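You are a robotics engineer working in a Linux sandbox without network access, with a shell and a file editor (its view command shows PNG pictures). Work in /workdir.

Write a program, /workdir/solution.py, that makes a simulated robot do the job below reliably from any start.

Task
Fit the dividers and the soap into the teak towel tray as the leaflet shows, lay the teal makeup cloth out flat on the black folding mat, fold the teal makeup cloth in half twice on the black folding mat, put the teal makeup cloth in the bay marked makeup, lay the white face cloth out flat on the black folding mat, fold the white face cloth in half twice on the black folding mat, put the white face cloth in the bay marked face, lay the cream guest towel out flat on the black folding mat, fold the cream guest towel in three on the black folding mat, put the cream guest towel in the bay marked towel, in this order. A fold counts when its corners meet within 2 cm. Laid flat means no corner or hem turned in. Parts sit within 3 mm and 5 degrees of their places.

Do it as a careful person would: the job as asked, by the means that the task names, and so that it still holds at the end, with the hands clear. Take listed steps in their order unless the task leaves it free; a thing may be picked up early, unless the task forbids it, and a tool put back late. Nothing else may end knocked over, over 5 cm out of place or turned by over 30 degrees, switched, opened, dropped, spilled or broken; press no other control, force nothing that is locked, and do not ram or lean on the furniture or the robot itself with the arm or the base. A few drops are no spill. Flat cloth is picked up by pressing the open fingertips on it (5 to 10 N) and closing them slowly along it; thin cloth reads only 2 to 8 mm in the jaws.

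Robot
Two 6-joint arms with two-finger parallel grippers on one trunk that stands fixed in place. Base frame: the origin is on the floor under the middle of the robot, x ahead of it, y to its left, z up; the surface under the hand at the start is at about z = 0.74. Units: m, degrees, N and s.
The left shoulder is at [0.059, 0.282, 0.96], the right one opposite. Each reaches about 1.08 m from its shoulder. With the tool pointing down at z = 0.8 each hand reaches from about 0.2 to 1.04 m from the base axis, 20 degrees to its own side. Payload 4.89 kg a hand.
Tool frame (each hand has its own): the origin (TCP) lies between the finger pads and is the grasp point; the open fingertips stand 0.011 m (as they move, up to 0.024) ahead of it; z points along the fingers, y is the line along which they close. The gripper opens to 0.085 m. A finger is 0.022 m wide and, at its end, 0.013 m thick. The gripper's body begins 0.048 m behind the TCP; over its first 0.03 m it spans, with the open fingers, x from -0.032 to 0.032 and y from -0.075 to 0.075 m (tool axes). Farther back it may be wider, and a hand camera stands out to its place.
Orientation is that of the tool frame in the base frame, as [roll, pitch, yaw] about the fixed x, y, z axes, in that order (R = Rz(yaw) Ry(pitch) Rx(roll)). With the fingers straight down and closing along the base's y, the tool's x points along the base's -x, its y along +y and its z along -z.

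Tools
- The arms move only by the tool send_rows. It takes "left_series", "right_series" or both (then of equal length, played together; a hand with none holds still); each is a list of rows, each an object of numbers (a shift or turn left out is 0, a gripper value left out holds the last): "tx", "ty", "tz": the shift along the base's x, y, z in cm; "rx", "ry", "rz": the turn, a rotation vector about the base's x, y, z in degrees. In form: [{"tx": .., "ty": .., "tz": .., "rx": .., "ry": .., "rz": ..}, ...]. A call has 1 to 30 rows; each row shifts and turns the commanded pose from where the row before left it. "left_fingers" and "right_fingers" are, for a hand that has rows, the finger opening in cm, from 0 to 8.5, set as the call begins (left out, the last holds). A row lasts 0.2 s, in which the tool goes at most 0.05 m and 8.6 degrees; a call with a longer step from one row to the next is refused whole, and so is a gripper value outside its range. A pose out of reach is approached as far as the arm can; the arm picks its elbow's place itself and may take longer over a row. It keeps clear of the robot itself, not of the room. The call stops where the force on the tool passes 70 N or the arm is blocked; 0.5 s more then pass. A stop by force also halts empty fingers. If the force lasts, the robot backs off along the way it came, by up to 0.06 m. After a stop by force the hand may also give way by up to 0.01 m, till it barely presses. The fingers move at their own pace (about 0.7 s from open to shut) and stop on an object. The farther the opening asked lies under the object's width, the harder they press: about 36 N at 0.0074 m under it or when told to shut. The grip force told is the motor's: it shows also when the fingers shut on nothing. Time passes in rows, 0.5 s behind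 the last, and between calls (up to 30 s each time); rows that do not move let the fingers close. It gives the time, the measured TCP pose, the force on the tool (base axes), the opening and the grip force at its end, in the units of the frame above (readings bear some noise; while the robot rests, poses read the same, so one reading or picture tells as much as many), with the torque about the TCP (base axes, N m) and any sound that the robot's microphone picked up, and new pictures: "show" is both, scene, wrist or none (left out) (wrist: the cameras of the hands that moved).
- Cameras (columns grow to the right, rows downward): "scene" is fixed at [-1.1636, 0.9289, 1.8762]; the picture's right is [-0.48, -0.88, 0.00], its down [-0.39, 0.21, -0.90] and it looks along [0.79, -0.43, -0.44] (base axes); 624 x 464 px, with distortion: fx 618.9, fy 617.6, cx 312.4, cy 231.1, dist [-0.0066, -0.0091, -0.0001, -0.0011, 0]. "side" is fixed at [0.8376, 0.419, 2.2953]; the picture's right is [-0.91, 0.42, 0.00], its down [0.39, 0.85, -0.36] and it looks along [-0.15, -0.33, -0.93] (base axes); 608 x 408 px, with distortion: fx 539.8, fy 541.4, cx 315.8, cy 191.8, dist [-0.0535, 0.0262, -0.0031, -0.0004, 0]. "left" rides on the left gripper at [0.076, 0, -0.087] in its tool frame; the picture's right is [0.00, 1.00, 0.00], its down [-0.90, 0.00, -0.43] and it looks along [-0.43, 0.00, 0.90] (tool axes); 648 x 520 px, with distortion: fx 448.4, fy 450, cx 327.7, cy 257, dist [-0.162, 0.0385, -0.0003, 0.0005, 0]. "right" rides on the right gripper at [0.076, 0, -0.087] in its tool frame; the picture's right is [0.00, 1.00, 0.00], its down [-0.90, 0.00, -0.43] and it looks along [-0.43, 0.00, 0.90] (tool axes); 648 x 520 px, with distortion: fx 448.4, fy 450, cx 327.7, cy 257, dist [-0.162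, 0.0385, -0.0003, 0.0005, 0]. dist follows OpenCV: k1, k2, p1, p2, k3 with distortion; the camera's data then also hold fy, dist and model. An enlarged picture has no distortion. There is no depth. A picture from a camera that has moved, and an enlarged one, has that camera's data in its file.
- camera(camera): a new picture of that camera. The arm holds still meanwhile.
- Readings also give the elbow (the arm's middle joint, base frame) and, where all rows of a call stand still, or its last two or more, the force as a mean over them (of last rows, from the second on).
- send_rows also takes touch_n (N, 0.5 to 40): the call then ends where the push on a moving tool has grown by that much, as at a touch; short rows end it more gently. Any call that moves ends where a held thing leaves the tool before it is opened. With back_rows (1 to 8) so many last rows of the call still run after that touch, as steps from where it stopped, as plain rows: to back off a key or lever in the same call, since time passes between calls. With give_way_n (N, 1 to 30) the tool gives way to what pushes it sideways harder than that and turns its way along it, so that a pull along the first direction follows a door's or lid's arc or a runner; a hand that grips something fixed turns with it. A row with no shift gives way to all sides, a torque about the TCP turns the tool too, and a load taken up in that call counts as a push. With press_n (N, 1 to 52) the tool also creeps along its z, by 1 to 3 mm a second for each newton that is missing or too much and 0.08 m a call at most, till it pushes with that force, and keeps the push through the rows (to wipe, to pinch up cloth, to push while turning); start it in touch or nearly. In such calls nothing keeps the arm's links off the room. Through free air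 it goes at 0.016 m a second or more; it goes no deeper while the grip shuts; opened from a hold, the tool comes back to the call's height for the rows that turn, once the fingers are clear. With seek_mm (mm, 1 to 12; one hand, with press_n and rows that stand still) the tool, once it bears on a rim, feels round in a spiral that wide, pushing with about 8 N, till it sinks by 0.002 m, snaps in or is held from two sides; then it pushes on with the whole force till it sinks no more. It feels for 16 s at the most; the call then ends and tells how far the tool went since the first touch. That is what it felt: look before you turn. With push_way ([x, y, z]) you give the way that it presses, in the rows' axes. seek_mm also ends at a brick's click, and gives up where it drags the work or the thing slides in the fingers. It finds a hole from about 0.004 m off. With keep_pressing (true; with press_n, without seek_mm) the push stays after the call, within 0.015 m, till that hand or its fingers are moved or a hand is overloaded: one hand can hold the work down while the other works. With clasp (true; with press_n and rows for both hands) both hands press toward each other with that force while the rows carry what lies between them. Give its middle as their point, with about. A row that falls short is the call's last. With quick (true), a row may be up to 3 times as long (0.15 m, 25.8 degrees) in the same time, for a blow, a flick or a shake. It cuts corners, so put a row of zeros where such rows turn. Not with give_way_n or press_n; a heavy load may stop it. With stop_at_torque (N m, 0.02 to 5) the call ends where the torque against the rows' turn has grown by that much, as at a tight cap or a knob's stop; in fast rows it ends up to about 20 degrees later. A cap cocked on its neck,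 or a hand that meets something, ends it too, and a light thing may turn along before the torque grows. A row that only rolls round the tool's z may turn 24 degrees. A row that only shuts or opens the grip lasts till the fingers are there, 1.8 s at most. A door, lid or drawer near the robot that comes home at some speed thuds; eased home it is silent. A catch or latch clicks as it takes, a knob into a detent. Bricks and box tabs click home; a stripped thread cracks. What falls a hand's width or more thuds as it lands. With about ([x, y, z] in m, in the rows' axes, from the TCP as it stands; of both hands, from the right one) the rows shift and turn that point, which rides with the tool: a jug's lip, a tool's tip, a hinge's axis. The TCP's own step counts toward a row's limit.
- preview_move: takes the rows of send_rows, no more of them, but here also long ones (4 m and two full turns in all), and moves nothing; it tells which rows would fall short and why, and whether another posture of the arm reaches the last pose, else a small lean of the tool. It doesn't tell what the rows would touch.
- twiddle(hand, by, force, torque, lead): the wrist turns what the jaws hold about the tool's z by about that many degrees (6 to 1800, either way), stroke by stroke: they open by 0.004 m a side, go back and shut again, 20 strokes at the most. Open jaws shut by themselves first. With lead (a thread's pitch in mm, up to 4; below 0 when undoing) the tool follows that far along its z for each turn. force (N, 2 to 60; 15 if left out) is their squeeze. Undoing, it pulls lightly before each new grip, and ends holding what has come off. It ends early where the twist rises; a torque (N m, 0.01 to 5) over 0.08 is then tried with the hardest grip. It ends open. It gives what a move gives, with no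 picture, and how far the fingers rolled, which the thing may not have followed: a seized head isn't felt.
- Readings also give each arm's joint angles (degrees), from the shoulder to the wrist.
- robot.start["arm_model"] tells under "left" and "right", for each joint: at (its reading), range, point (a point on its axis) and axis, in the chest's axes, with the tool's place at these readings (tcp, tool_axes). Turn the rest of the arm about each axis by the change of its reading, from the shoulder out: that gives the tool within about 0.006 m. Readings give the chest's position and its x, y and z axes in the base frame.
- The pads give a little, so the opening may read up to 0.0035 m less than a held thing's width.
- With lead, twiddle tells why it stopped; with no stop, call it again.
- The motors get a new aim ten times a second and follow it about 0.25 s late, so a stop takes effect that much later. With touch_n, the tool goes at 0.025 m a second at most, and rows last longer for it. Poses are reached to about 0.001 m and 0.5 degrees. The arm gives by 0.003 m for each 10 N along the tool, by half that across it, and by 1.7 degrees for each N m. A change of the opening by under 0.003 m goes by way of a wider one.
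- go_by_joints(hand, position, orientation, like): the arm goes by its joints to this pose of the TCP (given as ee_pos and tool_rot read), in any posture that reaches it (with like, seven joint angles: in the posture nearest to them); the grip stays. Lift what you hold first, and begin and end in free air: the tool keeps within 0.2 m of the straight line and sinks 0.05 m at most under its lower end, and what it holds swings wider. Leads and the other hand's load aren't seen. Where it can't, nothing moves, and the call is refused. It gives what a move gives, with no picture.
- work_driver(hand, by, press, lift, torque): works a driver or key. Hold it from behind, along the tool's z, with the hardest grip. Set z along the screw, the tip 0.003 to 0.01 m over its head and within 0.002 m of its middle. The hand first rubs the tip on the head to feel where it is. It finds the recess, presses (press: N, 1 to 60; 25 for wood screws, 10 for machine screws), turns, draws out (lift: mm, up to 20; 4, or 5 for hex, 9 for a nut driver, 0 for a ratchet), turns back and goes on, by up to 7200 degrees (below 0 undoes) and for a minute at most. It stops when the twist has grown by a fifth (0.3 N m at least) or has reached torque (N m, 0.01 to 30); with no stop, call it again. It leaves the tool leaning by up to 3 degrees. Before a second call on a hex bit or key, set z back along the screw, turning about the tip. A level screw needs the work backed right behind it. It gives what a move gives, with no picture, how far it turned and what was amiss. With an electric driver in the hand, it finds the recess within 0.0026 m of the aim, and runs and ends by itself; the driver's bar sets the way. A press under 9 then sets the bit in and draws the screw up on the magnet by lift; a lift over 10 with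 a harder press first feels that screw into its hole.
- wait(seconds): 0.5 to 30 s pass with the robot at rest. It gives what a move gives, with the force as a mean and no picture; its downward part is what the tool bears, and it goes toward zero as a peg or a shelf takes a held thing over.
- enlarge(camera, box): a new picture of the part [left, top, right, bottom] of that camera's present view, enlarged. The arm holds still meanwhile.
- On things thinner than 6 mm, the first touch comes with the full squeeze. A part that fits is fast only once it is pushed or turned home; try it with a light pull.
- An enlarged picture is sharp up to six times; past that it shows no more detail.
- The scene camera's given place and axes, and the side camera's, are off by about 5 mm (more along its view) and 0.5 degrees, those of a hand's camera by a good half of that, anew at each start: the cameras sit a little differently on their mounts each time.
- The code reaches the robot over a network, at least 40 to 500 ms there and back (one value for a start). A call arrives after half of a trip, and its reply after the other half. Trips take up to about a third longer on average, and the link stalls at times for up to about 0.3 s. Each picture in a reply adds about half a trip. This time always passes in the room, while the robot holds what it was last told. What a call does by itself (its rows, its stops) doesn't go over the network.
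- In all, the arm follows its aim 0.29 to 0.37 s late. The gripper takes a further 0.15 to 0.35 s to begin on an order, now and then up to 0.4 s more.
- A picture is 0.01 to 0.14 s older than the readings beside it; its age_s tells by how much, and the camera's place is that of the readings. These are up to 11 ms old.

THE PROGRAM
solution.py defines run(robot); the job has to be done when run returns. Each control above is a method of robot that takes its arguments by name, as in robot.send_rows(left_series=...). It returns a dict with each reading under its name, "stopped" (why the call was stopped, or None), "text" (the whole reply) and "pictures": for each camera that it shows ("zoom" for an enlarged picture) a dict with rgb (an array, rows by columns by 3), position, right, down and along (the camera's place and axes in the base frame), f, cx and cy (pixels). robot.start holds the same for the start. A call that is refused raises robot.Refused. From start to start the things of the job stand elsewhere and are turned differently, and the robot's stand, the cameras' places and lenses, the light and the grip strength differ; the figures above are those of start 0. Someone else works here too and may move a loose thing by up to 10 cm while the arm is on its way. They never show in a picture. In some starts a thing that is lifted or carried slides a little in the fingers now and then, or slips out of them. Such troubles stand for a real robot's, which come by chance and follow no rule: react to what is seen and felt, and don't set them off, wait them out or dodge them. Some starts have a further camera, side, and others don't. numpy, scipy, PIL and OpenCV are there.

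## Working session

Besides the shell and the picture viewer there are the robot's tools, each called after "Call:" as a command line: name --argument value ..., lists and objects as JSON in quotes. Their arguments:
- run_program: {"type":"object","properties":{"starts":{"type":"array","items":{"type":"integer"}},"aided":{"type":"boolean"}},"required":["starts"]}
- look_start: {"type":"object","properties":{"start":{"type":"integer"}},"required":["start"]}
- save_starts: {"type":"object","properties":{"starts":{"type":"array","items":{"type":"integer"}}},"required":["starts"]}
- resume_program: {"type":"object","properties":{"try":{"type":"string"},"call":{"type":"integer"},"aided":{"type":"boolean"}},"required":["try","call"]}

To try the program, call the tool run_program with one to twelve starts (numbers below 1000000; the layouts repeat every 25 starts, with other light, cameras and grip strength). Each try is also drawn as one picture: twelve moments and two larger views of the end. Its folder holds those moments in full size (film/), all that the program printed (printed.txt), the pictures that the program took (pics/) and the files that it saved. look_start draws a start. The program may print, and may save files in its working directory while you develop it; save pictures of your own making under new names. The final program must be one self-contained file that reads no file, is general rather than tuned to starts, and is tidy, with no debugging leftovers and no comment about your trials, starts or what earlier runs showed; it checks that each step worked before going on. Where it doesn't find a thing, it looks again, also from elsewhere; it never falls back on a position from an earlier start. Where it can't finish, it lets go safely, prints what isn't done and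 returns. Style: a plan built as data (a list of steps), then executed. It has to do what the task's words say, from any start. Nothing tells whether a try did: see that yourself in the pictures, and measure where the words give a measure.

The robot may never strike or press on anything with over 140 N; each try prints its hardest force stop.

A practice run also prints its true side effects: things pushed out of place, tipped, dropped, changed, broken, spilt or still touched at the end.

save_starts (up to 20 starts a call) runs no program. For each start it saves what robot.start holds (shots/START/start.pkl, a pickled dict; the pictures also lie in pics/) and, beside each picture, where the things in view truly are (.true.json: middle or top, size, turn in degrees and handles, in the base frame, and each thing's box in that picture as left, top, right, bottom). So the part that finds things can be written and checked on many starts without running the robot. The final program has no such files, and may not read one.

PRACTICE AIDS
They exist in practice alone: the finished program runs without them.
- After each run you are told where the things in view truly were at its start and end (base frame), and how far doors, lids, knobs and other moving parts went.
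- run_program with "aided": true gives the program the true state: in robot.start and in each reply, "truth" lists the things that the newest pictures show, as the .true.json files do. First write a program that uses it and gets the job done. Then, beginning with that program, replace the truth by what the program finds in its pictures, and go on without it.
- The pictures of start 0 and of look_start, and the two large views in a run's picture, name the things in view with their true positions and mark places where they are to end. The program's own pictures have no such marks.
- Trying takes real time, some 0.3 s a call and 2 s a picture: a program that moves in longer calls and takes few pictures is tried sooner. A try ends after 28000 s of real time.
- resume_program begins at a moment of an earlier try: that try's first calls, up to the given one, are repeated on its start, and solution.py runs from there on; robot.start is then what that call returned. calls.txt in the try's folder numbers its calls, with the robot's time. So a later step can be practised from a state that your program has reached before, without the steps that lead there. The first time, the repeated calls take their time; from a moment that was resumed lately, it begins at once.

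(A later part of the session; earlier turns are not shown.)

```bash
cd /workdir; cat dev/p4_*.py
```

```text
# ---------------------------------------------------------------- the tray and its parts

TRAY_HALF = np.array([0.187, 0.163])
TRAY_FLOOR, TRAY_RIM = 0.746, 0.792
GREEN_ON_WHITE = (-1, 0, 0)
WHITE_ON_WOOD = (0, 0.4, 0.6)
POCKET_HALF = np.array([0.029, 0.056])

# The walls of the fitted tray, each as its middle and half sizes in the tray's axes.
WALLS = [((0.183, 0), (0.004, 0.163)), ((-0.183, 0), (0.004, 0.163)), ((0, 0.159), (0.187, 0.004)),
         ((0, -0.159), (0.187, 0.004)), ((0, -0.006), (0.18, 0.003)), ((0, 0.076), (0.003, 0.08)),
         ((-0.119, -0.082), (0.003, 0.075))]


class Part:
    """A part's size, and its place and turn in the tray as the leaflet shows them."""

    def __init__(self, name, size, seat, turn):
        self.name, self.seat, self.turn = name, seat, turn
        self.length, self.width, self.height = size
        self.place = None
        self.may_be_in = False
        self.blocked = Counter()

    def last_seen(self, tray):
        return tray.at(*self.usual) if self.place is None else self.place


class Divider(Part):
    depth, play, push, usual = 0.021, 0.012, 12, (0.26, 0.03)

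    def __init__(self, name, length, seat, turn, ribbed):
        super().__init__(name, (length, 0.006, 0.046), seat, turn)
        self.ribbed = ribbed
        self.holds = [(along, twist, 0.006) for along in ((-0.023, 0.023, -0.06, 0.06) if ribbed else (0, -0.02, 0.02))
                      for twist in (0, 180)]

    def spot(self, view, around, tray):
        chart = Chart(view, around, (0.2, 0.32), TABLE + 0.026, 0.002)
        outside = ~chart.box(tray.middle, TRAY_HALF + 0.01, tray.yaw)
        score, middle, yaw = best_place(chart, ringed(is_wood(chart), (self.length / 2, 0.003), 0.012),
                                        np.arange(0, 180, 0.7 / self.length), outside)
        return score, Box(middle, yaw, (self.length / 2, self.width / 2), TABLE + 0.003, TABLE + 0.003 + self.height)

    def close_look(self, box):
        return box.middle, 0.2 + 0.4 * self.length, wrap(box.yaw + 90, 180)

    def measure(self, box, view):
        stands = [Box(box.middle, box.yaw, box.half, z, z + self.height) for z in (TABLE, TABLE + 0.0045)]
        box = min((b.fit([view], WOOD_ON_BLUE, (0.014, 0.006, 0.004, 0.004)) for b in stands),
                  key=lambda b: np.minimum(np.abs(b.gaps), 2).mean())
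        if self.ribbed:
            woodness = []
            for side in (1, -1):
                z = box.foot if side * (view.place[:2] - box.middle) @ way(box.yaw + 90) > 0.003 else box.top - 0.004
                ribs = [[[*box.at(along, side * 0.0065), z] for along in (-0.006, -0.005, 0.005, 0.006)]]
                woodness.append((view.sample(np.array(ribs))[0] @ (0, 1, -1)).mean())
            note("ribs", woodness)
            box.yaw += 180 * (woodness[1] > woodness[0])
        return box


class Soap(Part):
    depth, play, push, usual, ribbed = 0.023, 0.013, 6, (0.2, 0.3), False
    holds = [(0, 90, 0.072), (0, -90, 0.072), (0, 0, 0.046), (0, 180, 0.046)]

    def spot(self, view, around, tray, half=(0.24, 0.32), z=TABLE):
        chart = Chart(view, around, half, z + self.height, 0.0015)
        green = ndimage.binary_closing((chart.red < 0) & (chart.blue < -0.14), iterations=2)
        white = (np.abs(chart.red - 0.17) < 0.19) & (chart.blue < -0.08) & (chart.light - 1.5 * chart.blue > 0.25)
        score, middle, yaw = best_place(chart, [(green, (0.036, 0.008), 0), (white, (0.034, 0.02), (1, 0.012))], range(0, 180, 5))
        return score, Box(middle, yaw, (0.036, 0.0098), z + self.height, z + self.height)

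    def close_look(self, box):
        return box.middle, 0.26, 0

    def measure(self, box, view):
        score, box = self.spot(view, box.middle, None, (0.09, 0.09), box.top - self.height)
        box.fit([view], GREEN_ON_WHITE, (0.003, 0.002))
        box.support *= score > 0.75
        return box


LONG = Divider("long divider", 0.357, (0, -0.006), 0, True)
SHORT = Divider("short divider", 0.157, (0, 0.076), 90, False)
SOAP = Soap("soap", (0.072, 0.046, 0.03), (-0.150, -0.096), 90)


class Grip:
    """How a hand holds a part: turned how far against it, how far off its middle and leaning how far along the pads."""

    def __init__(self, part, hand, along, twist, width, lean):
        self.part, self.hand, self.along, self.twist, self.width, self.lean = part, hand, along, twist, width, lean
        self.depth = part.depth

    def pose(self, middle, top, yaw, tilt=0.0, askew=0.0):
        """The hand's pose for a place of the part's top; tilt lifts its front end, askew leans across the pads."""
        tool = wrap(yaw + self.twist)
        z = top - self.depth + self.along * np.radians(tilt)
        xy = middle + (self.along + self.depth * np.radians(tilt)) * way(tool)
        return pose(xy, z, tool, (self.lean + tilt) * way(tool) + askew * way(tool + 90))

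    def correct(self, meant, reached):
        miss = reached - meant
        self.along += miss[:2] @ way(meant[3])
        self.lean += miss[4:] @ way(meant[3])
        self.depth -= miss[2]

    def reaches(self, *place, **lean):
        q = self.pose(*place, **lean)
        return in_reach(self.hand, q, 0.811) and in_reach(self.hand, shifted(q, z=0.025), 0.813)


class TrayWork:
    """Fits the dividers and the soap into the tray."""

    def __init__(self, arms, eyes):
        self.arms, self.eyes = arms, eyes
        self.tray = None

    def find_tray(self):
        target = self.eyes.mat + (0.04, -0.38) if self.tray is None else self.tray.middle
        for distance in (0.54, 0.6, 0.54, 0.6):
            view = self.eyes.view("right", target - (0.015, 0), distance, 0, TRAY_RIM)
            chart = Chart(view, target, (0.34, 0.36), TRAY_RIM, 0.003)
            wood = is_wood(chart)
            rim = [(wood, TRAY_HALF, TRAY_HALF - 0.009), (~wood, TRAY_HALF + 0.012, TRAY_HALF + 0.002)]
            score, middle, yaw = best_place(chart, rim, range(-21, 22, 2))
            tray = Box(middle, yaw, TRAY_HALF, TABLE, TRAY_RIM).fit([view], WOOD_ON_BLUE)
            note("tray", score, tray.middle, tray.yaw, tray.support)
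            if score > 0.68 and tray.support > 0.55 and np.linalg.norm(tray.middle - target) < 0.03:
                self.tray = tray
                return
            target = middle
        raise Trouble("the tray is not in sight")

    def wall_gap(self, xy):
        return min(Box(self.tray.at(*middle), self.tray.yaw, half, 0, 0).distance(xy) for middle, half in WALLS)

    def find(self, part):
        """Searches the table for the part, then measures it from close by."""
        areas = [self.tray.at(0.26, 0.03), self.eyes.mat + (0.2, -0.08), self.eyes.mat, self.tray.middle,
                 self.tray.at(0.2, -0.25), self.eyes.mat + (0.15, 0.3)]
        for around in sorted(areas, key=lambda a: np.linalg.norm(a - part.last_seen(self.tray))):
            hand = "right" if around[1] < 0.1 else "left"
            score, box = part.spot(self.eyes.view(hand, around, 0.52), around, self.tray)
            note("spot", part.name, score, box.middle, box.yaw)
            if score > 0.8:
                box = part.measure(box, self.eyes.view(hand, *part.close_look(box), box.top))
                note("found", part.name, box.middle, box.yaw, box.top, box.support)
                if box.support > 0.4:
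                    part.place = box.middle
                    return box
        raise Trouble(f"the {part.name} is not in sight")

    def goal(self, part, grip):
        """The part's middle, top and turn when it is home; a part without ribs may go in either way round."""
        turns = [self.tray.yaw + part.turn + half for half in ((0,) if part.ribbed else (0, 180))]
        yaw = min(turns, key=lambda turn: abs(wrap(turn + grip.twist + 10 * SIDE[grip.hand])))
        return self.tray.at(*part.seat), TRAY_FLOOR + part.height, yaw

    def free_holds(self, part, box):
        """The holds for which the open fingers come down clear of the tray's walls."""
        def free(along, twist, width):
            fingers = Box(box.middle + along * way(box.yaw + twist), box.yaw + twist, (0, 0), 0, 0)
            return min(self.wall_gap(fingers.at(edge, side * ((width + part.play) / 2 + depth)))
                       for edge in (-0.011, 0, 0.011) for side in (1, -1) for depth in (0, 0.007, 0.014)) > 0.004

        return [hold for hold in part.holds if free(*hold)]

    def choose_grip(self, part, box):
        """The plainest grip in reach, how far askew it must begin, and whether it also serves in the tray."""
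        options = [(2.5 * abs(askew) + 0.4 * abs(lean) + 80 * abs(hold[0]) + 40 * (hold[2] < part.holds[0][2])
                    + 70 * part.blocked[hold[2]] + abs(wrap(box.yaw + hold[1] - 15)) / 30 + 3 * (hand == "left"),
                    Grip(part, hand, *hold, lean), askew)
                   for hand in HANDS for hold in self.free_holds(part, box) for lean in range(-20, 21, 4)
                   for askew in range(-12, 13, 2)]
        best = None
        for cost, grip, askew in sorted(options, key=lambda option: option[0]):
            if best and cost > best[0] + 12:
                break
            if grip.reaches(box.middle, box.top, box.yaw, askew=askew):
                middle, top, yaw = self.goal(part, grip)
                if grip.width == part.holds[0][2] and grip.reaches(middle, top + 0.05, yaw):
                    return grip, askew, True
                best = best or (cost, grip, askew)
        if not best:
            raise Trouble(f"the {part.name} is out of reach")
        return best[1], best[2], False

    def pick_up(self, part, box, grip, askew):
        arms, hand = self.arms, grip.hand
        q = grip.pose(box.middle, box.top, box.yaw, askew=askew)
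        parked = self.eyes.parked(OTHER[hand], box.middle, self.tray.at(*part.seat))
        arms.travel({hand: leaned(hand, shifted(q, z=0.09)), OTHER[hand]: parked}, fingers={hand: WIDE})
        now = part.measure(box, self.eyes.take(hand))
        note("hover", now.middle, now.yaw, now.support)
        shift = now.middle - box.middle
        if now.support < 0.3 or abs(shift @ way(box.yaw + 90)) > 0.006 or abs(shift @ way(box.yaw)) > 0.004 + 0.04 * part.length:
            raise Trouble(f"the {part.name} has moved")
        self.grasp(part, grip, shifted(q, shift) if part is SOAP else q)

    def grasp(self, part, grip, q):
        arms, hand = self.arms, grip.hand
        axis = rotation_of(q).apply([0, 0, 1])
        arms.go({hand: shifted(q, -0.03 * axis[:2], -0.03 * axis[2])}, fingers={hand: min(WIDE, grip.width + part.play)}, rest=2)
        if arms.go({hand: q}, speed=0.03, touch_n=5):
            part.blocked[grip.width] += 1
            raise Trouble(f"the fingers met something beside the {part.name}")
        arms.stay([hand], fingers={hand: 0})
        self.check_hold(part, grip)
        note("grasped", 1000 * (arms.measured(hand) - q)[:3], (arms.measured(hand) - q)[3:])
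        grip.correct(q, arms.measured(hand))
        arms.go({hand: shifted(arms.measured(hand), z=0.025)}, speed=0.04)

    def check_hold(self, part, grip):
        if not -0.0045 < self.arms.width(grip.hand) - grip.width < 0.003:
            raise Trouble(f"the {part.name} is not between the fingers")

    def carry(self, part, grip, middle, yaw):
        """Takes the held part to just above a place, high enough to pass over the tray and the rack."""
        hand = grip.hand
        end = grip.pose(middle, TRAY_RIM + 0.018 + part.height, yaw)
        start = self.arms.aim[hand].copy()
        start[2] = end[2]
        self.arms.go({hand: [leaned(hand, start, length=0.811), leaned(hand, (start + end) / 2, length=0.811), end]}, speed=0.16)
        self.check_hold(part, grip)

    def let_go(self, grip):
        arms, hand = self.arms, grip.hand
        arms.stay([hand], fingers={hand: min(WIDE, grip.width + grip.part.play * 0.7)})
        arms.go({hand: shifted(arms.aim[hand], z=0.035)}, speed=0.08)

    def set_down(self, part, grip):
        """Stands the held part on the mat, from where it can be taken afresh."""
        yaw = min((90, -90), key=lambda turn: abs(wrap(turn + grip.twist + 10 * SIDE[grip.hand])))
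        self.carry(part, grip, self.eyes.mat, yaw)
        q = grip.pose(self.eyes.mat, MAT + part.height, yaw)
        self.arms.go({grip.hand: shifted(q, z=0.02)})
        self.arms.go({grip.hand: shifted(q, z=-0.012)}, speed=0.03, touch_n=6)
        self.let_go(grip)
        part.place, part.may_be_in = self.eyes.mat, False
        part.blocked.clear()

    def insert(self, part, grip):
        """Lowers the held part home. A divider goes in by one end first, which is then set against its wall."""
        arms, hand = self.arms, grip.hand
        middle, top, yaw = self.goal(part, grip)
        home = grip.pose(middle, top, yaw)
        if isinstance(part, Divider):
            end = np.sign(way(home[3]) @ way(self.tray.yaw + 135))
            tilt = -end * np.degrees(0.018 / part.length)
            nudge = 0.0025 * end * way(home[3])
            entered = grip.pose(middle - part.height * np.radians(tilt) * way(home[3]), TRAY_RIM + part.height, yaw, tilt)
            arms.settle(hand, shifted(entered, -nudge, 0.014))
            if arms.go({hand: shifted(entered, -nudge)}, speed=0.025, touch_n=6):
                raise Trouble(f"the {part.name}'s end missed its slot")
            note("entered", 1000 * (arms.measured(hand) - arms.aim[hand])[:3], (arms.measured(hand) - arms.aim[hand])[3:])
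            path = [shifted(entered, nudge), shifted(entered, nudge * 1.01), shifted(home, nudge, 0.032),
                    shifted(home, 0.7 * nudge, -0.01)]
        else:
            arms.go({hand: shifted(home, z=0.028)}, speed=0.1)
            arms.settle(hand, shifted(home, z=0.026))
            path = shifted(home, z=-0.008)
        arms.go({hand: path}, speed=0.025, touch_n=part.push)
        short = arms.measured(hand)[2] - home[2]
        note("inserted", part.name, 1000 * (arms.aim[hand] - home)[:3], (arms.aim[hand] - home)[3:])
        if short > 0.01:
            raise Trouble(f"the {part.name} did not go down")

    def press_on(self, part, along):
        """Presses on the divider's seat with shut fingers; returns how far above its seated top they are stopped."""
        arms, hand = self.arms, "right"
        xy = self.tray.at(*part.seat) + along * way(self.tray.yaw + part.turn)
        q = leaned(hand, pose(xy, TRAY_FLOOR + part.height, self.tray.yaw))
        q[2] += edge_drop(q)
        arms.travel({hand: leaned(hand, shifted(q, z=0.05)), "left": self.eyes.parked("left", xy)}, fingers={hand: 0})
        arms.go({hand: shifted(q, z=-0.008)}, speed=0.025, touch_n=10)
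        proud = arms.measured(hand)[2] - q[2]
        note("pressed", part.name, along, proud, q[4:])
        arms.go({hand: leaned(hand, shifted(q, z=0.05))})
        return proud

    def seat_divider(self, part):
        """Presses the divider down near both ends and tells whether it is seated. One that is stuck is taken out."""
        for _ in range(2):
            proud = np.array([self.press_on(part, end * 0.3 * part.length) for end in (1, -1)])
            if np.abs(proud).max() < 0.003 or proud.min() < -0.005:
                return proud.min() > -0.003
        yaw, top = self.tray.yaw + part.turn, TRAY_FLOOR + part.height + proud.mean()
        box = Box(self.tray.at(*part.seat), yaw, (part.length / 2, part.width / 2), top - part.height, top)
        grip = Grip(part, "right", *part.holds[0], 0)
        self.grasp(part, grip, leaned("right", grip.pose(box.middle, top, yaw), way(yaw)))
        self.set_down(part, grip)
        return False

    def slide_soap(self, box, shift, turn=0.0):
        """Shifts and turns the soap under two fingertips."""
        arms, hand = self.arms, "right"
        q = leaned(hand, pose(box.middle, box.top - drawn_back(0.035), wrap(box.yaw + 90, 180)))
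        arms.travel({hand: shifted(q, z=0.04)}, fingers={hand: 0.035})
        arms.go({hand: shifted(q, z=0.004 + edge_drop(q))}, speed=0.08)
        arms.stay([hand], 4, press_n=5)
        arms.go({hand: arms.aim[hand] + pose(shift, 0, turn)}, speed=0.012, rest=1, press_n=5)
        arms.go({hand: shifted(arms.aim[hand], z=0.04)}, speed=0.1)

    def soap_in_pocket(self):
        """The soap as one picture shows it with the tray's corner, or None if it is not in its pocket."""
        view = self.eyes.view("right", self.tray.at(*SOAP.seat) + (0.01, 0), 0.27, 0, TRAY_RIM)
        self.tray.fit([view], WOOD_ON_BLUE)
        seat, top = self.tray.at(*SOAP.seat), TRAY_FLOOR + SOAP.height
        band = SOAP.measure(Box(seat, 0, (0, 0), top, top), view)
        if band.support > 0.4 and Box(seat, self.tray.yaw, POCKET_HALF - (0.017, 0.03), 0, 0).distance(band.middle) == 0:
            body = Box(band.middle, band.yaw, (SOAP.length / 2, SOAP.width / 2), top - 0.003, top - 0.003)
            body.fit([view], WHITE_ON_WOOD, (0.004, 0.003))
            return Box(body.middle if body.support > 0.6 else band.middle, band.yaw, body.half, TRAY_FLOOR, top)

    def seat_soap(self):
        """Slides the soap to the middle of its pocket and tells whether it lies there."""
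        for allowed in (0.0013, 0.0013, 0.0016, 0.002, 0.0025):
            box = self.soap_in_pocket()
            if box is None:
                return False
            miss, turn = box.middle - self.tray.at(*SOAP.seat), wrap(box.yaw - self.tray.yaw - SOAP.turn, 180)
            note("pocket", 1000 * miss, turn)
            if np.linalg.norm(miss) < allowed and abs(turn) < 3:
                return True
            self.slide_soap(box, -miss, -turn)
        raise Trouble("the soap won't lie in the middle of its pocket")

    def seat(self, part):
        return self.seat_soap() if part is SOAP else self.seat_divider(part)

    def take(self, part):
        """Ends holding the part in a grip that serves in the tray, if need be by way of the mat."""
        for _ in range(5):
            box = self.find(part)
            if part is SOAP and not self.free_holds(part, box):
                self.slide_soap(box, max((0.025 * way(a) for a in range(0, 360, 15)), key=lambda s: self.wall_gap(box.middle + s)))
                continue
            grip, askew, direct = self.choose_grip(part, box)
            note("grip", grip.hand, grip.along, grip.twist, grip.lean, askew, direct)
            self.pick_up(part, box, grip, askew)
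            if direct:
                return grip
            self.set_down(part, grip)
        raise Trouble(f"no grip on the {part.name} will serve in the tray")

    def fit(self, part):
        self.find_tray()
        if part.may_be_in and self.seat(part):
            return
        grip = self.take(part)
        part.may_be_in = True
        try:
            middle, _, yaw = self.goal(part, grip)
            self.carry(part, grip, middle, yaw)
            self.insert(part, grip)
        except Trouble:
            self.check_hold(part, grip)
            self.set_down(part, grip)
            raise
        self.let_go(grip)
        if not self.seat(part):
            raise Trouble(f"the {part.name} is not in its place")
```

```bash
cd /workdir; sed -n 1,330p dev/p5_*.py
```

```text
# ---------------------------------------------------------------- cloths

X, Y = np.eye(2)
PRESS = 7                                    # push of the open fingertips on cloth (N)
BEYOND = 0.004                               # how far outside a hem the outer fingertip comes down
SHUT = 0.011                                 # the opening at which a scoop has gathered its fold
HELD = 0.0013                                # the jaws read less than this when they are empty
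dice = np.random.default_rng(0)
V = {}


class Cloth:
    """A cloth's colour test and size, and the middle and half sizes of its bay in the tray."""

    def __init__(self, name, colour, size, bay, bay_half):
        self.name, self.colour, self.size = name, colour, np.array(size)
        self.bay, self.bay_half = bay, np.array(bay_half)
        self.place = None


TEAL = Cloth("teal makeup cloth", is_teal, (0.25, 0.25), (0.091, 0.076), (0.088, 0.079))
WHITE = Cloth("white face cloth", is_white, (0.25, 0.25), (-0.091, 0.076), (0.088, 0.079))
CREAM = Cloth("cream guest towel", is_cream, (0.25, 0.325), (0.031, -0.082), (0.148, 0.073))


class Hem:
    """A stretch of outline that two hands could take, with the cloth to its left.

    full is the length of the cloth's side if the stretch runs from corner to corner."""

    def __init__(self, start, end, worth, full=None, blunt=(0, 0)):
        self.start, self.end, self.worth, self.full, self.blunt = start, end, worth, full, blunt
        self.length = np.linalg.norm(end - start)
        self.along = unit(end - start)
        self.inward = across(self.along)


def hems_of(blob, cloth):
    """Whole sides between two corners and straight runs from a square corner, the likeliest true hems first."""
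    corners, hems = corners_of(blob), []
    for a, b in itertools.permutations(corners, 2):
        length = np.linalg.norm(b.point - a.point)
        full = min(cloth.size[cloth.size > length - 0.012], default=np.inf)
        if length < 0.85 * full or max(a.squareness, b.squareness) < 0.3 or max(a.angle, b.angle) > 135:
            continue
        depth = (stretch_of(blob.outline, a.index, b.index) - a.point) @ across(unit(b.point - a.point))
        if depth.min() > -0.013 and depth.max() < 0.035:
            worth = 0.22 + 0.14 * (a.squareness + b.squareness) - 4 * abs(full - 0.004 - length) - 3 * np.abs(depth).mean()
            hems.append(Hem(a.point, b.point, worth, full, (a.blunt, b.blunt)))
    for c in corners:
        for step in (1, -1) if c.squareness > 0.25 else ():
            points = np.roll(blob.outline, -c.index, 0)[::step][int(2000 * c.blunt):int(1000 * cloth.size.max()) - 20] - c.point
            run = next((n for n in range(30, len(points), 3) if np.abs(points[:n] @ across(unit(points[n]))).max() > 0.008), len(points))
            end = points[run - 12]
            if np.linalg.norm(end) > 0.09:
                worth = (0.04 + min(np.linalg.norm(end), 0.2)) * np.sqrt(c.squareness)
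                hems.append(Hem(*(c.point, c.point + end)[::step], worth, None, (c.blunt, 0)[::step]))
    return sorted(hems, key=lambda hem: -hem.worth)


class Sheet:
    """A patch taken as four-cornered: its axes are those nearest to the base's x and y.

    blunt tells how far the outline stays short of each corner, dents how far each side bends inward."""

    def __init__(self, blob):
        self.blob, outline = blob, blob.outline
        frame = blob.rectangle()
        turn = wrap(heading(frame[1] - frame[0]), 90)
        marks = [np.argmax(outline @ way(turn + 45 + 90 * k)) for k in range(4)]
        edges = [stretch_of(outline, a, b) for a, b in zip(marks, np.roll(marks, -1))]
        self.corners = outline[marks]
        self.dents = np.zeros(4)
        if min(map(len, edges)) > 50:
            lines = [Line(edge, 0.15) for edge in edges]
            self.corners = np.array([lines[k - 1].meet(lines[k]) for k in range(4)])
            self.dents = np.array([Line(edge[25:-25]).bend if len(edge) > 60 else 0 for edge in edges])
        self.blunt = spatial.distance.cdist(self.corners, outline).min(1)
        far_left, near_left, near_right, far_right = self.corners
        self.middle = self.corners.mean(0)
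        spans = np.array([far_left + far_right - near_left - near_right, far_left + near_left - far_right - near_right]) / 2
        self.size = np.linalg.norm(spans, axis=1)
        self.x, self.y = spans / self.size[:, None]
        self.sides = np.linalg.norm(np.roll(self.corners, -1, 0) - self.corners, axis=1)
        self.diagonals = np.linalg.norm(self.corners[:2] - self.corners[2:], axis=1)

    def is_spread(self, cloth, slack):
        return (np.abs(self.sides - np.tile(cloth.size - 0.004, 2)) < slack).all() and np.ptp(self.diagonals) < 1.5 * slack

    def is_flat(self, cloth):
        return (self.is_spread(cloth, 0.009) and self.blob.area > 0.95 * cloth.size.prod()
                and self.blunt.max() < 0.0065 and self.dents.max() < 0.008)


def edge_drop(q):
    """How much lower than the fingertips' middle their edge stands when the hand leans."""
    return 0.011 * np.sin(np.radians(np.linalg.norm(q[4:])))


def drawn_back(opening):
    """How far the fingertips draw back when the jaws open that wide."""
    return 0.013 * (opening / WIDE) ** 2.5


def scoop_depth(opening):
    """How far inside the cloth's edge a scoop ends."""
    return opening - BEYOND - SHUT / 2


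class Hold:
    """Two hands on one line of cloth; angle is the way from the right hand to the left."""

    def __init__(self, middle, span, angle, twists, toes):
        self.middle, self.span, self.angle, self.twists, self.toes = middle, span, angle, twists, toes

    def poses(self, middle, z, angle, slack=0.0, lean=(0, 0)):
        return {h: pose(middle + SIDE[h] * way(angle) * (self.span - slack) / 2, z, angle + self.twists[h],
                        lean - SIDE[h] * self.toes[h] * way(angle)) for h in HANDS}

    def route(self, stations):
        """Both hands' poses at the grip and at each station, or None if the arms can't pass through them."""
        both = self.poses(self.middle, MAT, self.angle)
        route = [paired(both, {h: way(q[3]) for h, q in both.items()}, 0.06)]
        for station in stations:
            if route[-1] is None:
                return None
            route.append(paired(self.poses(*station)))
        if route[-1] is None:
            return None
        halfway = [{h: (a[h] + b[h]) / 2 for h in HANDS} for a, b in zip(route, route[1:])]
        if all(arm_gap(both) > 0.008 and all(in_reach(h, both[h], 0.813) for h in HANDS) for both in halfway):
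            return route


def best_route(a, b, stations_for, toes=(0, 0), skews=(0, 0)):
    """The least strained way for two hands to take the points a and b and pass through the hold's stations.

    The jaws close across the line between the points, but for the skews."""
    found = []
    for step in (1, -1):
        (right, left), toe, skew = (a, b)[::step], toes[::step], skews[::step]
        angle = wrap(heading(left - right) - 90) + 90
        for inward in ((0, 0), (180, 0), (0, 180)) if -20 < angle < 200 else ():
            hold = Hold((a + b) / 2, np.linalg.norm(b - a), angle,
                        {"right": skew[0] - inward[0], "left": skew[1] + inward[1] - 180}, {"right": toe[0], "left": toe[1]})
            route = hold.route(stations_for(hold))
            if route:
                strain = sum(np.linalg.norm(q[4:]) for q in route[0].values()) + abs(angle - 90) / 2 + 0.05 * sum(inward)
                found.append((strain, hold, route))
                break
    if not found:
        raise Trouble("the two hands can't take the cloth there")
    return min(found, key=lambda option: option[0])[1:]


def tracks(route):
    return {h: [both[h] for both in route] for h in route[0]}


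class ClothWork:
    """Lays cloths flat, folds them and puts them in their bays."""

    def __init__(self, arms, eyes, trays):
        self.arms, self.eyes, self.trays = arms, eyes, trays
        self.led = None
        self.crease = X

    @property
    def mat(self):
        return self.eyes.mat

    def lane(self, right, left):
        """A point on the mat within those limits of its middle, towards where both arms reach well."""
        return self.mat + Y * np.clip(0.4 * (0.03 - self.mat[1]), -right, left)

    def look(self, cloth, distance=0.5):
        areas = [self.mat + offset for offset in ((0.08, 0.33), (0.22, 0.08), (0, 0), (0, 0.5), (0.25, 0.45))]
        target = areas.pop(0) if cloth.place is None else cloth.place
        for _ in range(9):
            view = self.eyes.view("left" if target[1] > -0.02 else "right", target, distance)
            chart = Chart(view, target, (0.24, 0.36), MAT + 0.002)
            room = (chart.xy[..., 1] > self.mat[1] - 0.21) & (chart.xy[..., 0] > self.mat[0] - 0.19)
            blob = next(iter(chart.blobs(cloth.colour(chart) & room, 0.005)), None)
            draw(chart, blob, cloth)
            if blob and blob.whole:
                cloth.place = blob.middle
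                return blob
            if not blob and not areas:
                break
            target, distance = blob.middle if blob else areas.pop(0), 0.6
        raise Trouble(f"the {cloth.name} is not in sight")

    # -- taking hold and letting go

    def clears_tray(self, q):
        knuckles = [q[:2] + s * 0.055 * way(q[3] + 90) - 0.05 * np.radians(q[4:]) for s in (1, -1)]
        return min(self.trays.tray.distance(p) for p in knuckles) > 0.025

    def pinch(self, grips, opening, toward=np.zeros(2), tilt=0.0, scoop=0, least=HELD, alone=True):
        """Presses the open fingertips on the cloth and shuts them, so that the hands end in those poses.

        In a scoop, made in so many steps, the inner fingertip stays where it is and the outer one gathers up
        every layer of an edge. toward tells which side the cloth is on."""
        arms = self.arms
        inward = {h: way(q[3] + 90) * np.sign(way(q[3] + 90) @ toward) for h, q in grips.items()}
        grips = {h: q + pose(-inward[h] * bool(scoop) * (opening - SHUT) / 2, edge_drop(q), 0, tilt * inward[h])
                 for h, q in grips.items()}
        goals = {h: self.eyes.parked(h, *grips.values()) for h in HANDS if alone}
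        goals.update({h: shifted(q, z=0.06) for h, q in grips.items()})
        arms.travel(goals, fingers={h: opening for h in grips})
        for _ in range(2):
            arms.go({h: shifted(q, z=0.005) for h, q in grips.items()}, speed=0.1)
            arms.stay(grips, 4, press_n=PRESS)
            widths = np.linspace(opening, SHUT, scoop + 1)
            for before, width in zip(widths, widths[1:]):
                arms.go({h: shifted(arms.aim[h], inward[h] * (before - width) / 2) for h in grips}, speed=0.012,
                        press_n=PRESS, fingers={h: width for h in grips})
            arms.stay(grips, 4, press_n=PRESS, fingers={h: 0 for h in grips})
            note("closed", [(h, arms.width(h), arms.reading[h + "_grasp_force"]) for h in grips])
            weak = [h for h in grips if arms.reading[h + "_grasp_force"] < 18]
            if weak:
                arms.go({h: shifted(arms.aim[h], z=0.005) for h in weak},
                        fingers={h: max(0.0032, arms.width(h) + 0.0005) for h in weak})
                arms.stay(weak, fingers={h: 0 for h in weak})
            note("pinched", opening, [(h, arms.width(h), arms.reading[h + "_grasp_force"], round(np.linalg.norm(q[4:]))) for h, q in grips.items()])
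            grips = {h: shifted(q, 0.005 * inward[h]) for h, q in grips.items() if arms.width(h) < least}
            if not grips:
                return
            opening += 0.01
            arms.go({h: shifted(q, z=0.025) for h, q in grips.items()}, fingers={h: opening for h in grips}, rest=2)
        raise Trouble("the pinch is empty")

    def rise(self, hands, by=0.07):
        self.arms.go({h: leaned(h, shifted(self.arms.aim[h], z=by)) for h in hands})

    def let_go(self, hands, opening=0.035):
        self.arms.stay(hands, fingers={h: opening for h in hands})
        self.rise(hands)

    def brush_out(self, hands, forward, height, opening=0.05):
        """Lets go of a hem and strokes it forward with the rear fingertips, so that it unrolls."""
        arms = self.arms
        low = {h: np.r_[arms.aim[h][:2], MAT + height + edge_drop(arms.aim[h]) - drawn_back(opening), arms.aim[h][3:]] for h in hands}
        arms.stay(hands, fingers={h: opening for h in hands})
        snap("open")
        arms.go({h: [low[h], leaned(h, shifted(low[h], (opening + 0.015) * forward))] for h in hands}, speed=0.06)
        self.rise(hands)

    def slip_out(self, forward, upright):
        """Lets go of a crease, draws the fingers off it and takes the hands up to those poses."""
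        arms = self.arms
        arms.stay(HANDS, fingers={h: 0.02 for h in HANDS})
        arms.go({h: [leaned(h, shifted(q, 0.022 * forward, 0.014)), leaned(h, shifted(q, 0.025 * forward, 0.05))]
                 for h, q in arms.aim.items()}, speed=0.1)
        arms.go(upright)

    # -- laying flat

    def drag_out(self, cloth, blob):
        """Hangs the cloth from one outlying point and trails it onto the mat, which leaves a corner at its tail."""
        arms, hand = self.arms, "left"
        along = way(np.clip(72 + heading(self.mat), 65, 100))

        def worth(tip):
            point, _, angle = tip
            return (np.linalg.norm(point - blob.middle) - 0.001 * abs(angle - 85) + 0.04 * dice.random()
                    - 3 * max(0, np.linalg.norm(point - shoulder(hand)[:2]) - 0.92) - (self.trays.tray.distance(point) < 0.06)
                    - 0.5 * (self.last == "drag") * (point - blob.middle) @ along)

        point, inward, _ = max(tips_of(blob), key=worth)
        note("drag_out", point)
        q = pose(point + 0.036 * inward, MAT + 0.07, wrap(heading(inward) + 30, 180) - 30)
        self.pinch({hand: shifted(leaned(hand, q, way(q[3])), z=-0.07)}, 0.05, least=0.0016)
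        length = np.linalg.norm(cloth.size)
        q = arms.aim[hand]
        start = self.lane(0.0, 0.03) - (0.01, 0) - 0.165 * along
        end = start + along * (length - 0.04)
        yaw = np.clip(wrap(heading(-along) + q[3] - heading(inward) + 30) - 30, -150, 120)
        arms.go({hand: [leaned(hand, pose(q[:2] - (0.04, 0), TABLE + length * 0.8, q[3])),
                        leaned(hand, pose(start, MAT + length, yaw)),
                        leaned(hand, pose(end - 0.06 * along, MAT + 0.04, yaw)),
                        leaned(hand, pose(end, MAT + 0.012, yaw))]})
        cloth.place = self.mat
        self.let_go([hand])

    def plan_spread(self, cloth, blob, hem, lengthwise):
        """How to hang the cloth from two points of a hem and trail it onto the mat, its other face up.

        It is trailed along the mat's length or across it."""
        drop = cloth.size.sum() - hem.full if hem.full else 0.9 * np.linalg.norm(cloth.size)
        spare = 0 if lengthwise else MAT_HALF[1] - (hem.full or hem.length) / 2 - 0.018
        lane = self.lane(min(spare, 0.03 * bool(hem.full)), min(spare, 0.07))
        turn = 0 if hem.full else np.clip(1.1 * heading(self.mat), -25, 25)
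        laid = drop if lengthwise else min(drop, 0.29)

        def stations(hold):
            sense = np.sign(way(hold.angle - 90) @ hem.inward)
            angle = 90 + (90 * sense if lengthwise else turn)
            hold.forward = f = way(angle - 90) * sense
            end = lane + f * (laid / 2 - 0.04)
            start = end - f * min(drop + 0.02, 0.31)
            hold.stations = [(hold.middle + 0.3 * drop * hem.inward, MAT + 0.7 * drop, hold.angle, 0.008),
                             ((hold.middle + start) / 2, MAT + drop + 0.03, (hold.angle + angle) / 2, 0.008),
                             (start, MAT + drop + 0.01, angle, 0.003), (end - 0.05 * f, MAT + 0.05, angle, 0.003),
                             (end, MAT + (0.01 if hem.full else 0.028), angle, 0.003)]
            return hold.stations

        opening = 0.034 if hem.worth else 0.044
        insets = [max(V["inset"] if hem.full else np.clip(0.1 * hem.length, 0.013, 0.024), 1.4 * blunt + 0.012) for blunt in hem.blunt]
        ends = [hem.start + insets[0] * hem.along, hem.end - insets[1] * hem.along]
        if hem.worth:
            ends = [blob.exit(p + 0.02 * hem.inward, -hem.inward) + (opening / 2 - BEYOND) * hem.inward for p in ends]
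        hold, route = best_route(*ends, stations)
        if not all(self.clears_tray(q) for q in route[0].values()):
            raise Trouble("the hem lies too near the tray")
        hold.opening = opening
        hold.give = 0.08 if hem.worth is None else hem.full - 0.006 - hem.length if hem.full else 0
        return hold, route

    def spread(self, cloth, hem, hold, route):
        arms = self.arms
        note("spread", hem.start, hem.end, round(hem.length, 3), hem.full, round(hold.angle), {h: round(t) for h, t in hold.twists.items()}, hold.forward, V)
        self.pinch(route[0], hold.opening, hem.inward, 1.5 * bool(hem.worth))
        cloth.place = self.mat
        slack = hold.give > 0.012
        if slack:
            arms.go(route[1])
            apart = {h: shifted(q, SIDE[h] * way(hold.angle) * (hold.give + 0.008) / 2) for h, q in route[1].items()}
```

```bash
cd /workdir; sed -n 331,600p dev/p5_*.py
```

```text
            if all(in_reach(h, q) for h, q in apart.items()):
                taut = arms.go(apart, speed=0.015, touch_n=2.5)
                before, hold.span = hold.span, np.linalg.norm((arms.aim["left"] - arms.aim["right"])[:2]) - 0.004 * taut
                note("stretched", taut, before, hold.span, hold.give)
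                route = hold.route(hold.stations) or route
        arms.go(tracks(route[1 + slack:4]), rest=3)
        arms.go(tracks(route[4:]), speed=0.16)
        self.led = hold.forward
        if hem.full:
            self.brush_out(HANDS, hold.forward, 0.0075)
        else:
            self.let_go(HANDS, 0.05)

    def unfold(self, cloth, blob, afresh):
        """One move that should leave the cloth flatter; returns its kind."""
        V.update(inset=[0.024, 0.036][dice.integers(2)])
        V["tag"] = f"par{round(1000 * V['inset'])}"
        hems = hems_of(blob, cloth)
        for hem in hems:
            hem.worth += 0.04 * dice.random() + 0.08 * ((hem.full or 0) > cloth.size[0])
            if self.led is not None:
                hem.worth += -0.35 * (hem.inward @ self.led < -0.7) + 0.04 * (bool(hem.full) and hem.inward @ self.led > 0.7)
        hems = [hem for hem in sorted(hems, key=lambda hem: -hem.worth) if hem.worth > 0.11][:6]
        far = max(itertools.combinations([point + 0.01 * inward for point, inward, _ in tips_of(blob)], 2),
                  key=lambda pair: np.linalg.norm(pair[0] - pair[1]) + 0.03 * dice.random(), default=None)
        if far and np.linalg.norm(far[0] - far[1]) > 0.2 and self.last != "stretch":
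            hems.append(Hem(*far, None))
        for hem in () if afresh else hems:
            for lengthwise in (True, False) if hem.full and hem.full < cloth.size[1] else (False,):
                try:
                    hold, route = self.plan_spread(cloth, blob, hem, lengthwise)
                except Trouble:
                    note("no route", hem.start, hem.end, lengthwise)
                    continue
                self.spread(cloth, hem, hold, route)
                return "whole" if hem.full else "part" if hem.worth else "stretch"
        self.led = None
        self.drag_out(cloth, blob)
        return "drag"

    def smooth(self, sheet, corner):
        """Pins the cloth's middle with one hand and strokes a corner outward with the other."""
        arms = self.arms
        out = unit(corner - sheet.middle)
        hand = "left" if out[1] > 0 else "right"
        pin, yaw = OTHER[hand], wrap(heading(out), 180)
        starts = paired({hand: pose(corner - 0.07 * out, MAT, yaw), pin: pose(sheet.middle - 0.06 * out, MAT, yaw)}, above=0.05)
        if not starts:
            raise Trouble("the two hands can't reach the corner")
        end = leaned(hand, shifted(starts[hand], 0.085 * out))
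        note("smooth", corner, V["iron"], [q[3:] for q in starts.values()])
        starts = {h: shifted(q, z=edge_drop(q)) for h, q in starts.items()}
        arms.travel({h: shifted(q, z=0.05) for h, q in starts.items()}, fingers={h: 0 for h in HANDS})
        arms.go({h: shifted(q, z=0.004) for h, q in starts.items()}, speed=0.1)
        arms.stay([pin], 4, press_n=12, keep_pressing=True)
        arms.stay([hand], 3, press_n=V["iron"])
        arms.go({hand: np.r_[end[:2], arms.aim[hand][2], end[3:]]}, speed=0.04, press_n=V["iron"])
        self.rise(HANDS, 0.05)

    def on_mat(self, sheet):
        return (np.abs(sheet.corners - self.mat) < MAT_HALF + 0.008).all()

    def lay_flat(self, cloth, moves=30):
        self.last, self.led, best, stalls, smoothed = None, None, 0.0, 0, 0
        for move in range(moves):
            blob = self.look(cloth)
            sheet, spread = Sheet(blob), blob.area / cloth.size.prod()
            note("STATE", self.last, round(spread, 3), 1000 * sheet.sides, 1000 * sheet.diagonals, 1000 * sheet.dents, 1000 * sheet.blunt, 1000 * (sheet.middle - self.mat))
            if sheet.is_flat(cloth) and self.on_mat(sheet):
                return
            if move > 8 and sheet.is_spread(cloth, 0.012) and sheet.blunt.max() < 0.014 and self.on_mat(sheet):
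                return
            snap("time")
            if spread > best + 0.04 or spread > 0.8 or self.last == "drag":
                best, stalls = spread, 0
            try:
                flawed = (sheet.blunt > 0.0055) | (np.maximum(sheet.dents, np.roll(sheet.dents, 1)) > 0.008)
                if spread > 0.88 and sheet.is_spread(cloth, 0.02) and self.on_mat(sheet) and flawed.any() and smoothed < 2:
                    smoothed += 1
                    V["iron"] = [2.5, 6][dice.integers(2)]
                    for corner in sheet.corners[flawed]:
                        self.smooth(sheet, corner)
                    self.last = "iron"
                else:
                    self.last, smoothed = self.unfold(cloth, blob, stalls >= 4 or np.linalg.norm(blob.middle - self.mat) > 0.23), 0
                stalls += 1
                snap(None, self.last)
            except Trouble as trouble:
                note("TROUBLE", trouble)
                snap(None, "fail")
                stalls += 0.5
                self.arms.clear_away()
        raise Trouble(f"the {cloth.name} won't lie flat")

    # -- folding

    def halving_stations(self, length, forward, goal):
        """For a hold on a crease line: lets the halves hang and lays them down together around the goal."""
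        half = length / 2
        end = goal + forward * (half / 2 - 0.015)

        def stations(hold):
            angle = hold.angle + wrap(heading(forward) + 90 - hold.angle, 180)
            return [(hold.middle, MAT + half + 0.02, hold.angle, 0.003),
                    (end - forward * (half + 0.01), MAT + half + 0.015, angle, 0.003),
                    (end - 0.04 * forward, MAT + 0.035, angle, 0.003, -25 * forward),
                    (end, MAT + 0.014 + 0.0002 * max(hold.toes.values()), angle, 0.003, -35 * forward)]

        return stations

    def lay_halves(self, route, forward):
        self.arms.go(tracks(route[1:3]), speed=0.12, rest=2)
        snap("hang")
        self.arms.go(tracks(route[3:]), speed=0.1)
        self.slip_out(forward, route[2])

    def fold_first(self, sheet, side):
        far_left, near_left, near_right, far_right = sheet.corners
        ends = [(far_left + far_right) / 2 - 0.022 * sheet.x, (near_left + near_right) / 2 + 0.022 * sheet.x]
        hold, route = best_route(*ends, self.halving_stations(sheet.size[1], side * Y, self.lane(0.03, 0.06)))
        self.pinch(route[0], 0.042)
        self.lay_halves(route, side * Y)

    def fold_across(self, sheet, open_side, opening):
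        """Takes both layers of the open edge by a scoop and the folded edge by a pinch, midway along."""
        arms = self.arms
        first = "left" if open_side[1] > 0 else "right"
        second = OTHER[first]
        points = {first: sheet.blob.exit(sheet.middle, open_side) - scoop_depth(opening) * open_side,
                  second: sheet.blob.exit(sheet.middle, -open_side) + V["inset2"] * open_side}
        line = points["left"] - points["right"]
        hold = Hold((points["left"] + points["right"]) / 2, np.linalg.norm(line), heading(line),
                    {first: -90, second: -180 * (second == "left")}, {first: 24, second: 8})
        route = hold.route(self.halving_stations(sheet.size[0], -X, self.lane(0.06, 0.06) + 0.02 * X)(hold))
        if not route:
            raise Trouble("the two hands can't take the cloth there")
        note("across", [q[4:] for q in route[0].values()], arm_gap(route[0]))
        q = route[0][first]
        self.pinch({first: leaned(first, pose(q, MAT, q[3]), way(q[3]))}, opening, -open_side, 2.5, 3)
        arms.go({first: np.r_[arms.aim[first][:2], MAT + 0.008, q[3:]]}, speed=0.05)
        self.pinch({second: route[0][second]}, V["w2b"], alone=False)
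        snap("grip")
        self.lay_halves(route, -X)
        self.crease = -X

    def fold_over(self, sheet, open_side, opening):
        """Scoops up both layers of the far end and lays them on the near end."""
        arms, blob, forward, depth = self.arms, sheet.blob, -sheet.x, scoop_depth(opening)
        sides = [s * open_side for s in (1, -1)]
        tips, goals = ([blob.exit(blob.exit(sheet.middle + 0.045 * way_, side) - 0.012 * side, way_) + 0.012 * side for side in sides]
                       for way_ in (-forward, forward))
        if V["second"] == "diag":
            inwards = [unit(forward - np.tan(np.radians(V["skew2"])) * side) for side in sides]
            ends = [tip + depth * d for tip, d in zip(tips, inwards)]
            skews = [wrap(heading(d) - heading(forward)) for d in inwards]
        else:
            ends, skews = [tip + depth * forward - 0.015 * side for tip, side in zip(tips, sides)], (0, 0)
        start = np.mean(ends, 0)
        end = np.mean(goals, 0) - ((start - np.mean(tips, 0)) @ forward + 0.002) * forward
        radius = np.linalg.norm(end - start) / 2
        arc = [(start + (end - start) * t, MAT + 0.004 + z, t) for t, z in
               ((0.15, 0.6 * radius), (0.48, 0.9 * radius), (0.8, 0.6 * radius), (1, V["low2"]))]

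        def stations(hold):
            turn = wrap(heading(goals[1] - goals[0]) - hold.angle, 180)
            return [(xy, z, hold.angle + t * turn, 0.002) for xy, z, t in arc]

        if V["second"] == "one":
            hand, yaw = "right" if self.mat[1] < 0.03 else "left", heading(sheet.x) + 90 * (1 if self.mat[1] < 0.03 else -1)
            route = [{hand: leaned(hand, pose(xy, z, yaw), way(yaw))} for xy, z, _ in [(start, MAT, 0), *arc]]
        else:
            hold, route = best_route(*ends, stations, (2, 8) if V["second"] == "over" else (0, 0), skews)
        note("over", [q[3:] for q in route[0].values()])
        self.pinch(route[0], opening, forward, 2.5, 3)
        snap("grip")
        arms.go(tracks(route[1:3]), speed=0.1)
        snap("hang")
        arms.go(tracks(route[3:]), speed=0.1)
        if V["height"]:
            self.brush_out(list(route[0]), forward, V["height"])
        else:
            self.let_go(list(route[0]), 0.04)
        self.crease = sheet.x

    def fold_twice(self, cloth):
        side = 1 if self.mat[1] < 0.03 else -1
        snap(None, "first")
        self.fold_first(Sheet(self.look(cloth)), side)
        snap(None, "fold1")
        sheet = Sheet(self.look(cloth, 0.36))
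        note("ONCE", 1000 * sheet.sides, 1000 * sheet.diagonals, 1000 * sheet.dents, 1000 * (sheet.middle - self.mat))
        if np.abs(sheet.sides - (0.243, 0.122, 0.243, 0.122)).max() > 0.017:
            raise Trouble("the first fold is crooked")
        open_side = -side * sheet.y
        (self.fold_across if V["second"] == "across" else self.fold_over)(sheet, open_side, V["w2"])
        snap(None, "fold2")
        sheet = Sheet(self.look(cloth, 0.3))
        note("TWICE", 1000 * sheet.sides, 1000 * sheet.diagonals, 1000 * sheet.dents, 1000 * (sheet.middle - self.mat))
        snap("inspect", sheet.middle, -self.crease + 0.6 * open_side)
        if np.abs(sheet.size - 0.122).max() > 0.022:
            raise Trouble("the second fold is crooked")

    def fold_in_three(self, cloth):
        """Lifts the line a third of the way along and lays it on the far end, so that the towel lies in a Z."""
        arms = self.arms
        sheet = Sheet(self.look(cloth))
        third = sheet.size[1] / 3
        f = sheet.y * (1 if self.mat[1] < 0.03 else -1)
        line = sheet.middle - f * third / 2
        crease = line + f * third

        def stations(hold):
            return [(line + f * third * 0.3, MAT + third * 0.7, hold.angle, 0.003),
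                    (crease - f * 0.005, MAT + third - 0.008, hold.angle, 0.003),
                    (crease + f * (third - 0.015) * 0.7, MAT + third * 0.6, hold.angle, 0.003),
                    (crease + f * (third - 0.02), MAT + 0.018, hold.angle, 0.003, -25 * f)]

        hold, route = best_route(*[sheet.blob.exit(line, s * sheet.x) - 0.022 * s * sheet.x for s in (1, -1)], stations)
        note("three", hold.angle, hold.twists, [q[4:] for q in route[0].values()])
        self.pinch(route[0], 0.042)
        arms.go(tracks(route[1:3]), speed=0.1, rest=2)
        arms.go(tracks(route[3:]), speed=0.1)
        self.slip_out(f, route[2])
        self.crease = -X
        cloth.place = crease + f * third / 2
        snap(None, "fold3")
        sheet = Sheet(self.look(cloth, 0.36))
        note("THREE", 1000 * sheet.sides, 1000 * sheet.diagonals, 1000 * sheet.dents, 1000 * (sheet.middle - self.mat))
        snap("inspect", sheet.middle - 0.08 * X, -X)
        if np.abs(sheet.size - (0.245, 0.108)).max() > 0.022:
            raise Trouble("the fold is crooked")

    # -- putting away

    def stow(self, cloth):
        """Scoops up one end of the folded cloth, carries it hanging and trails it into its bay."""
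        arms, hand, opening = self.arms, "right", V["w3"]
        self.trays.find_tray()
        tray = self.trays.tray
        sheet = Sheet(self.look(cloth, 0.4))
        inward = -sheet.x * np.sign(sheet.x @ self.crease)
        length, depth = sheet.size[0], scoop_depth(opening)
        hang = length - depth
        q = pose(sheet.blob.exit(sheet.middle, -inward) + depth * inward, MAT + 0.06, heading(sheet.x) + 90)
        self.pinch({hand: shifted(leaned(hand, q, way(q[3])), z=-0.06)}, opening, inward, 3, 3, least=0.004)
        snap("grip3")
        f = way(tray.yaw) * np.sign(inward[0]) * (1 if V["flip"] else -1)
        bay, yaw, high = tray.at(*cloth.bay), tray.yaw + 90, TRAY_RIM + hang + 0.035
        over = bay - f * (length / 2 - 0.05)
        arms.go({hand: [leaned(hand, p) for p in (pose(q[:2] + 0.3 * hang * inward, MAT + 0.7 * hang, q[3]),
                                                  pose(q[:2] + 0.5 * hang * inward, high, q[3]))]}, speed=0.12)
        snap("hang3")
        arms.go({hand: [leaned(hand, p) for p in (pose((q[:2] + over) / 2, high, yaw), pose(over, high, yaw))]}, speed=0.16, rest=2)
        end = bay + f * (length / 2 - depth - 0.006)
        arms.go({hand: [leaned(hand, p) for p in (pose(over, TRAY_FLOOR + hang + 0.022, yaw),
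                                                  pose(bay - f * (length / 2 + 0.004), TRAY_FLOOR + hang + 0.012, yaw),
                                                  pose(end - 0.035 * f, TRAY_FLOOR + 0.035, yaw),
                                                  pose(end, TRAY_FLOOR + V["low"], yaw))]}, speed=0.08)
        snap("laid3")
        self.let_go([hand], 0.045)
        snap("bay", bay, cloth)
```

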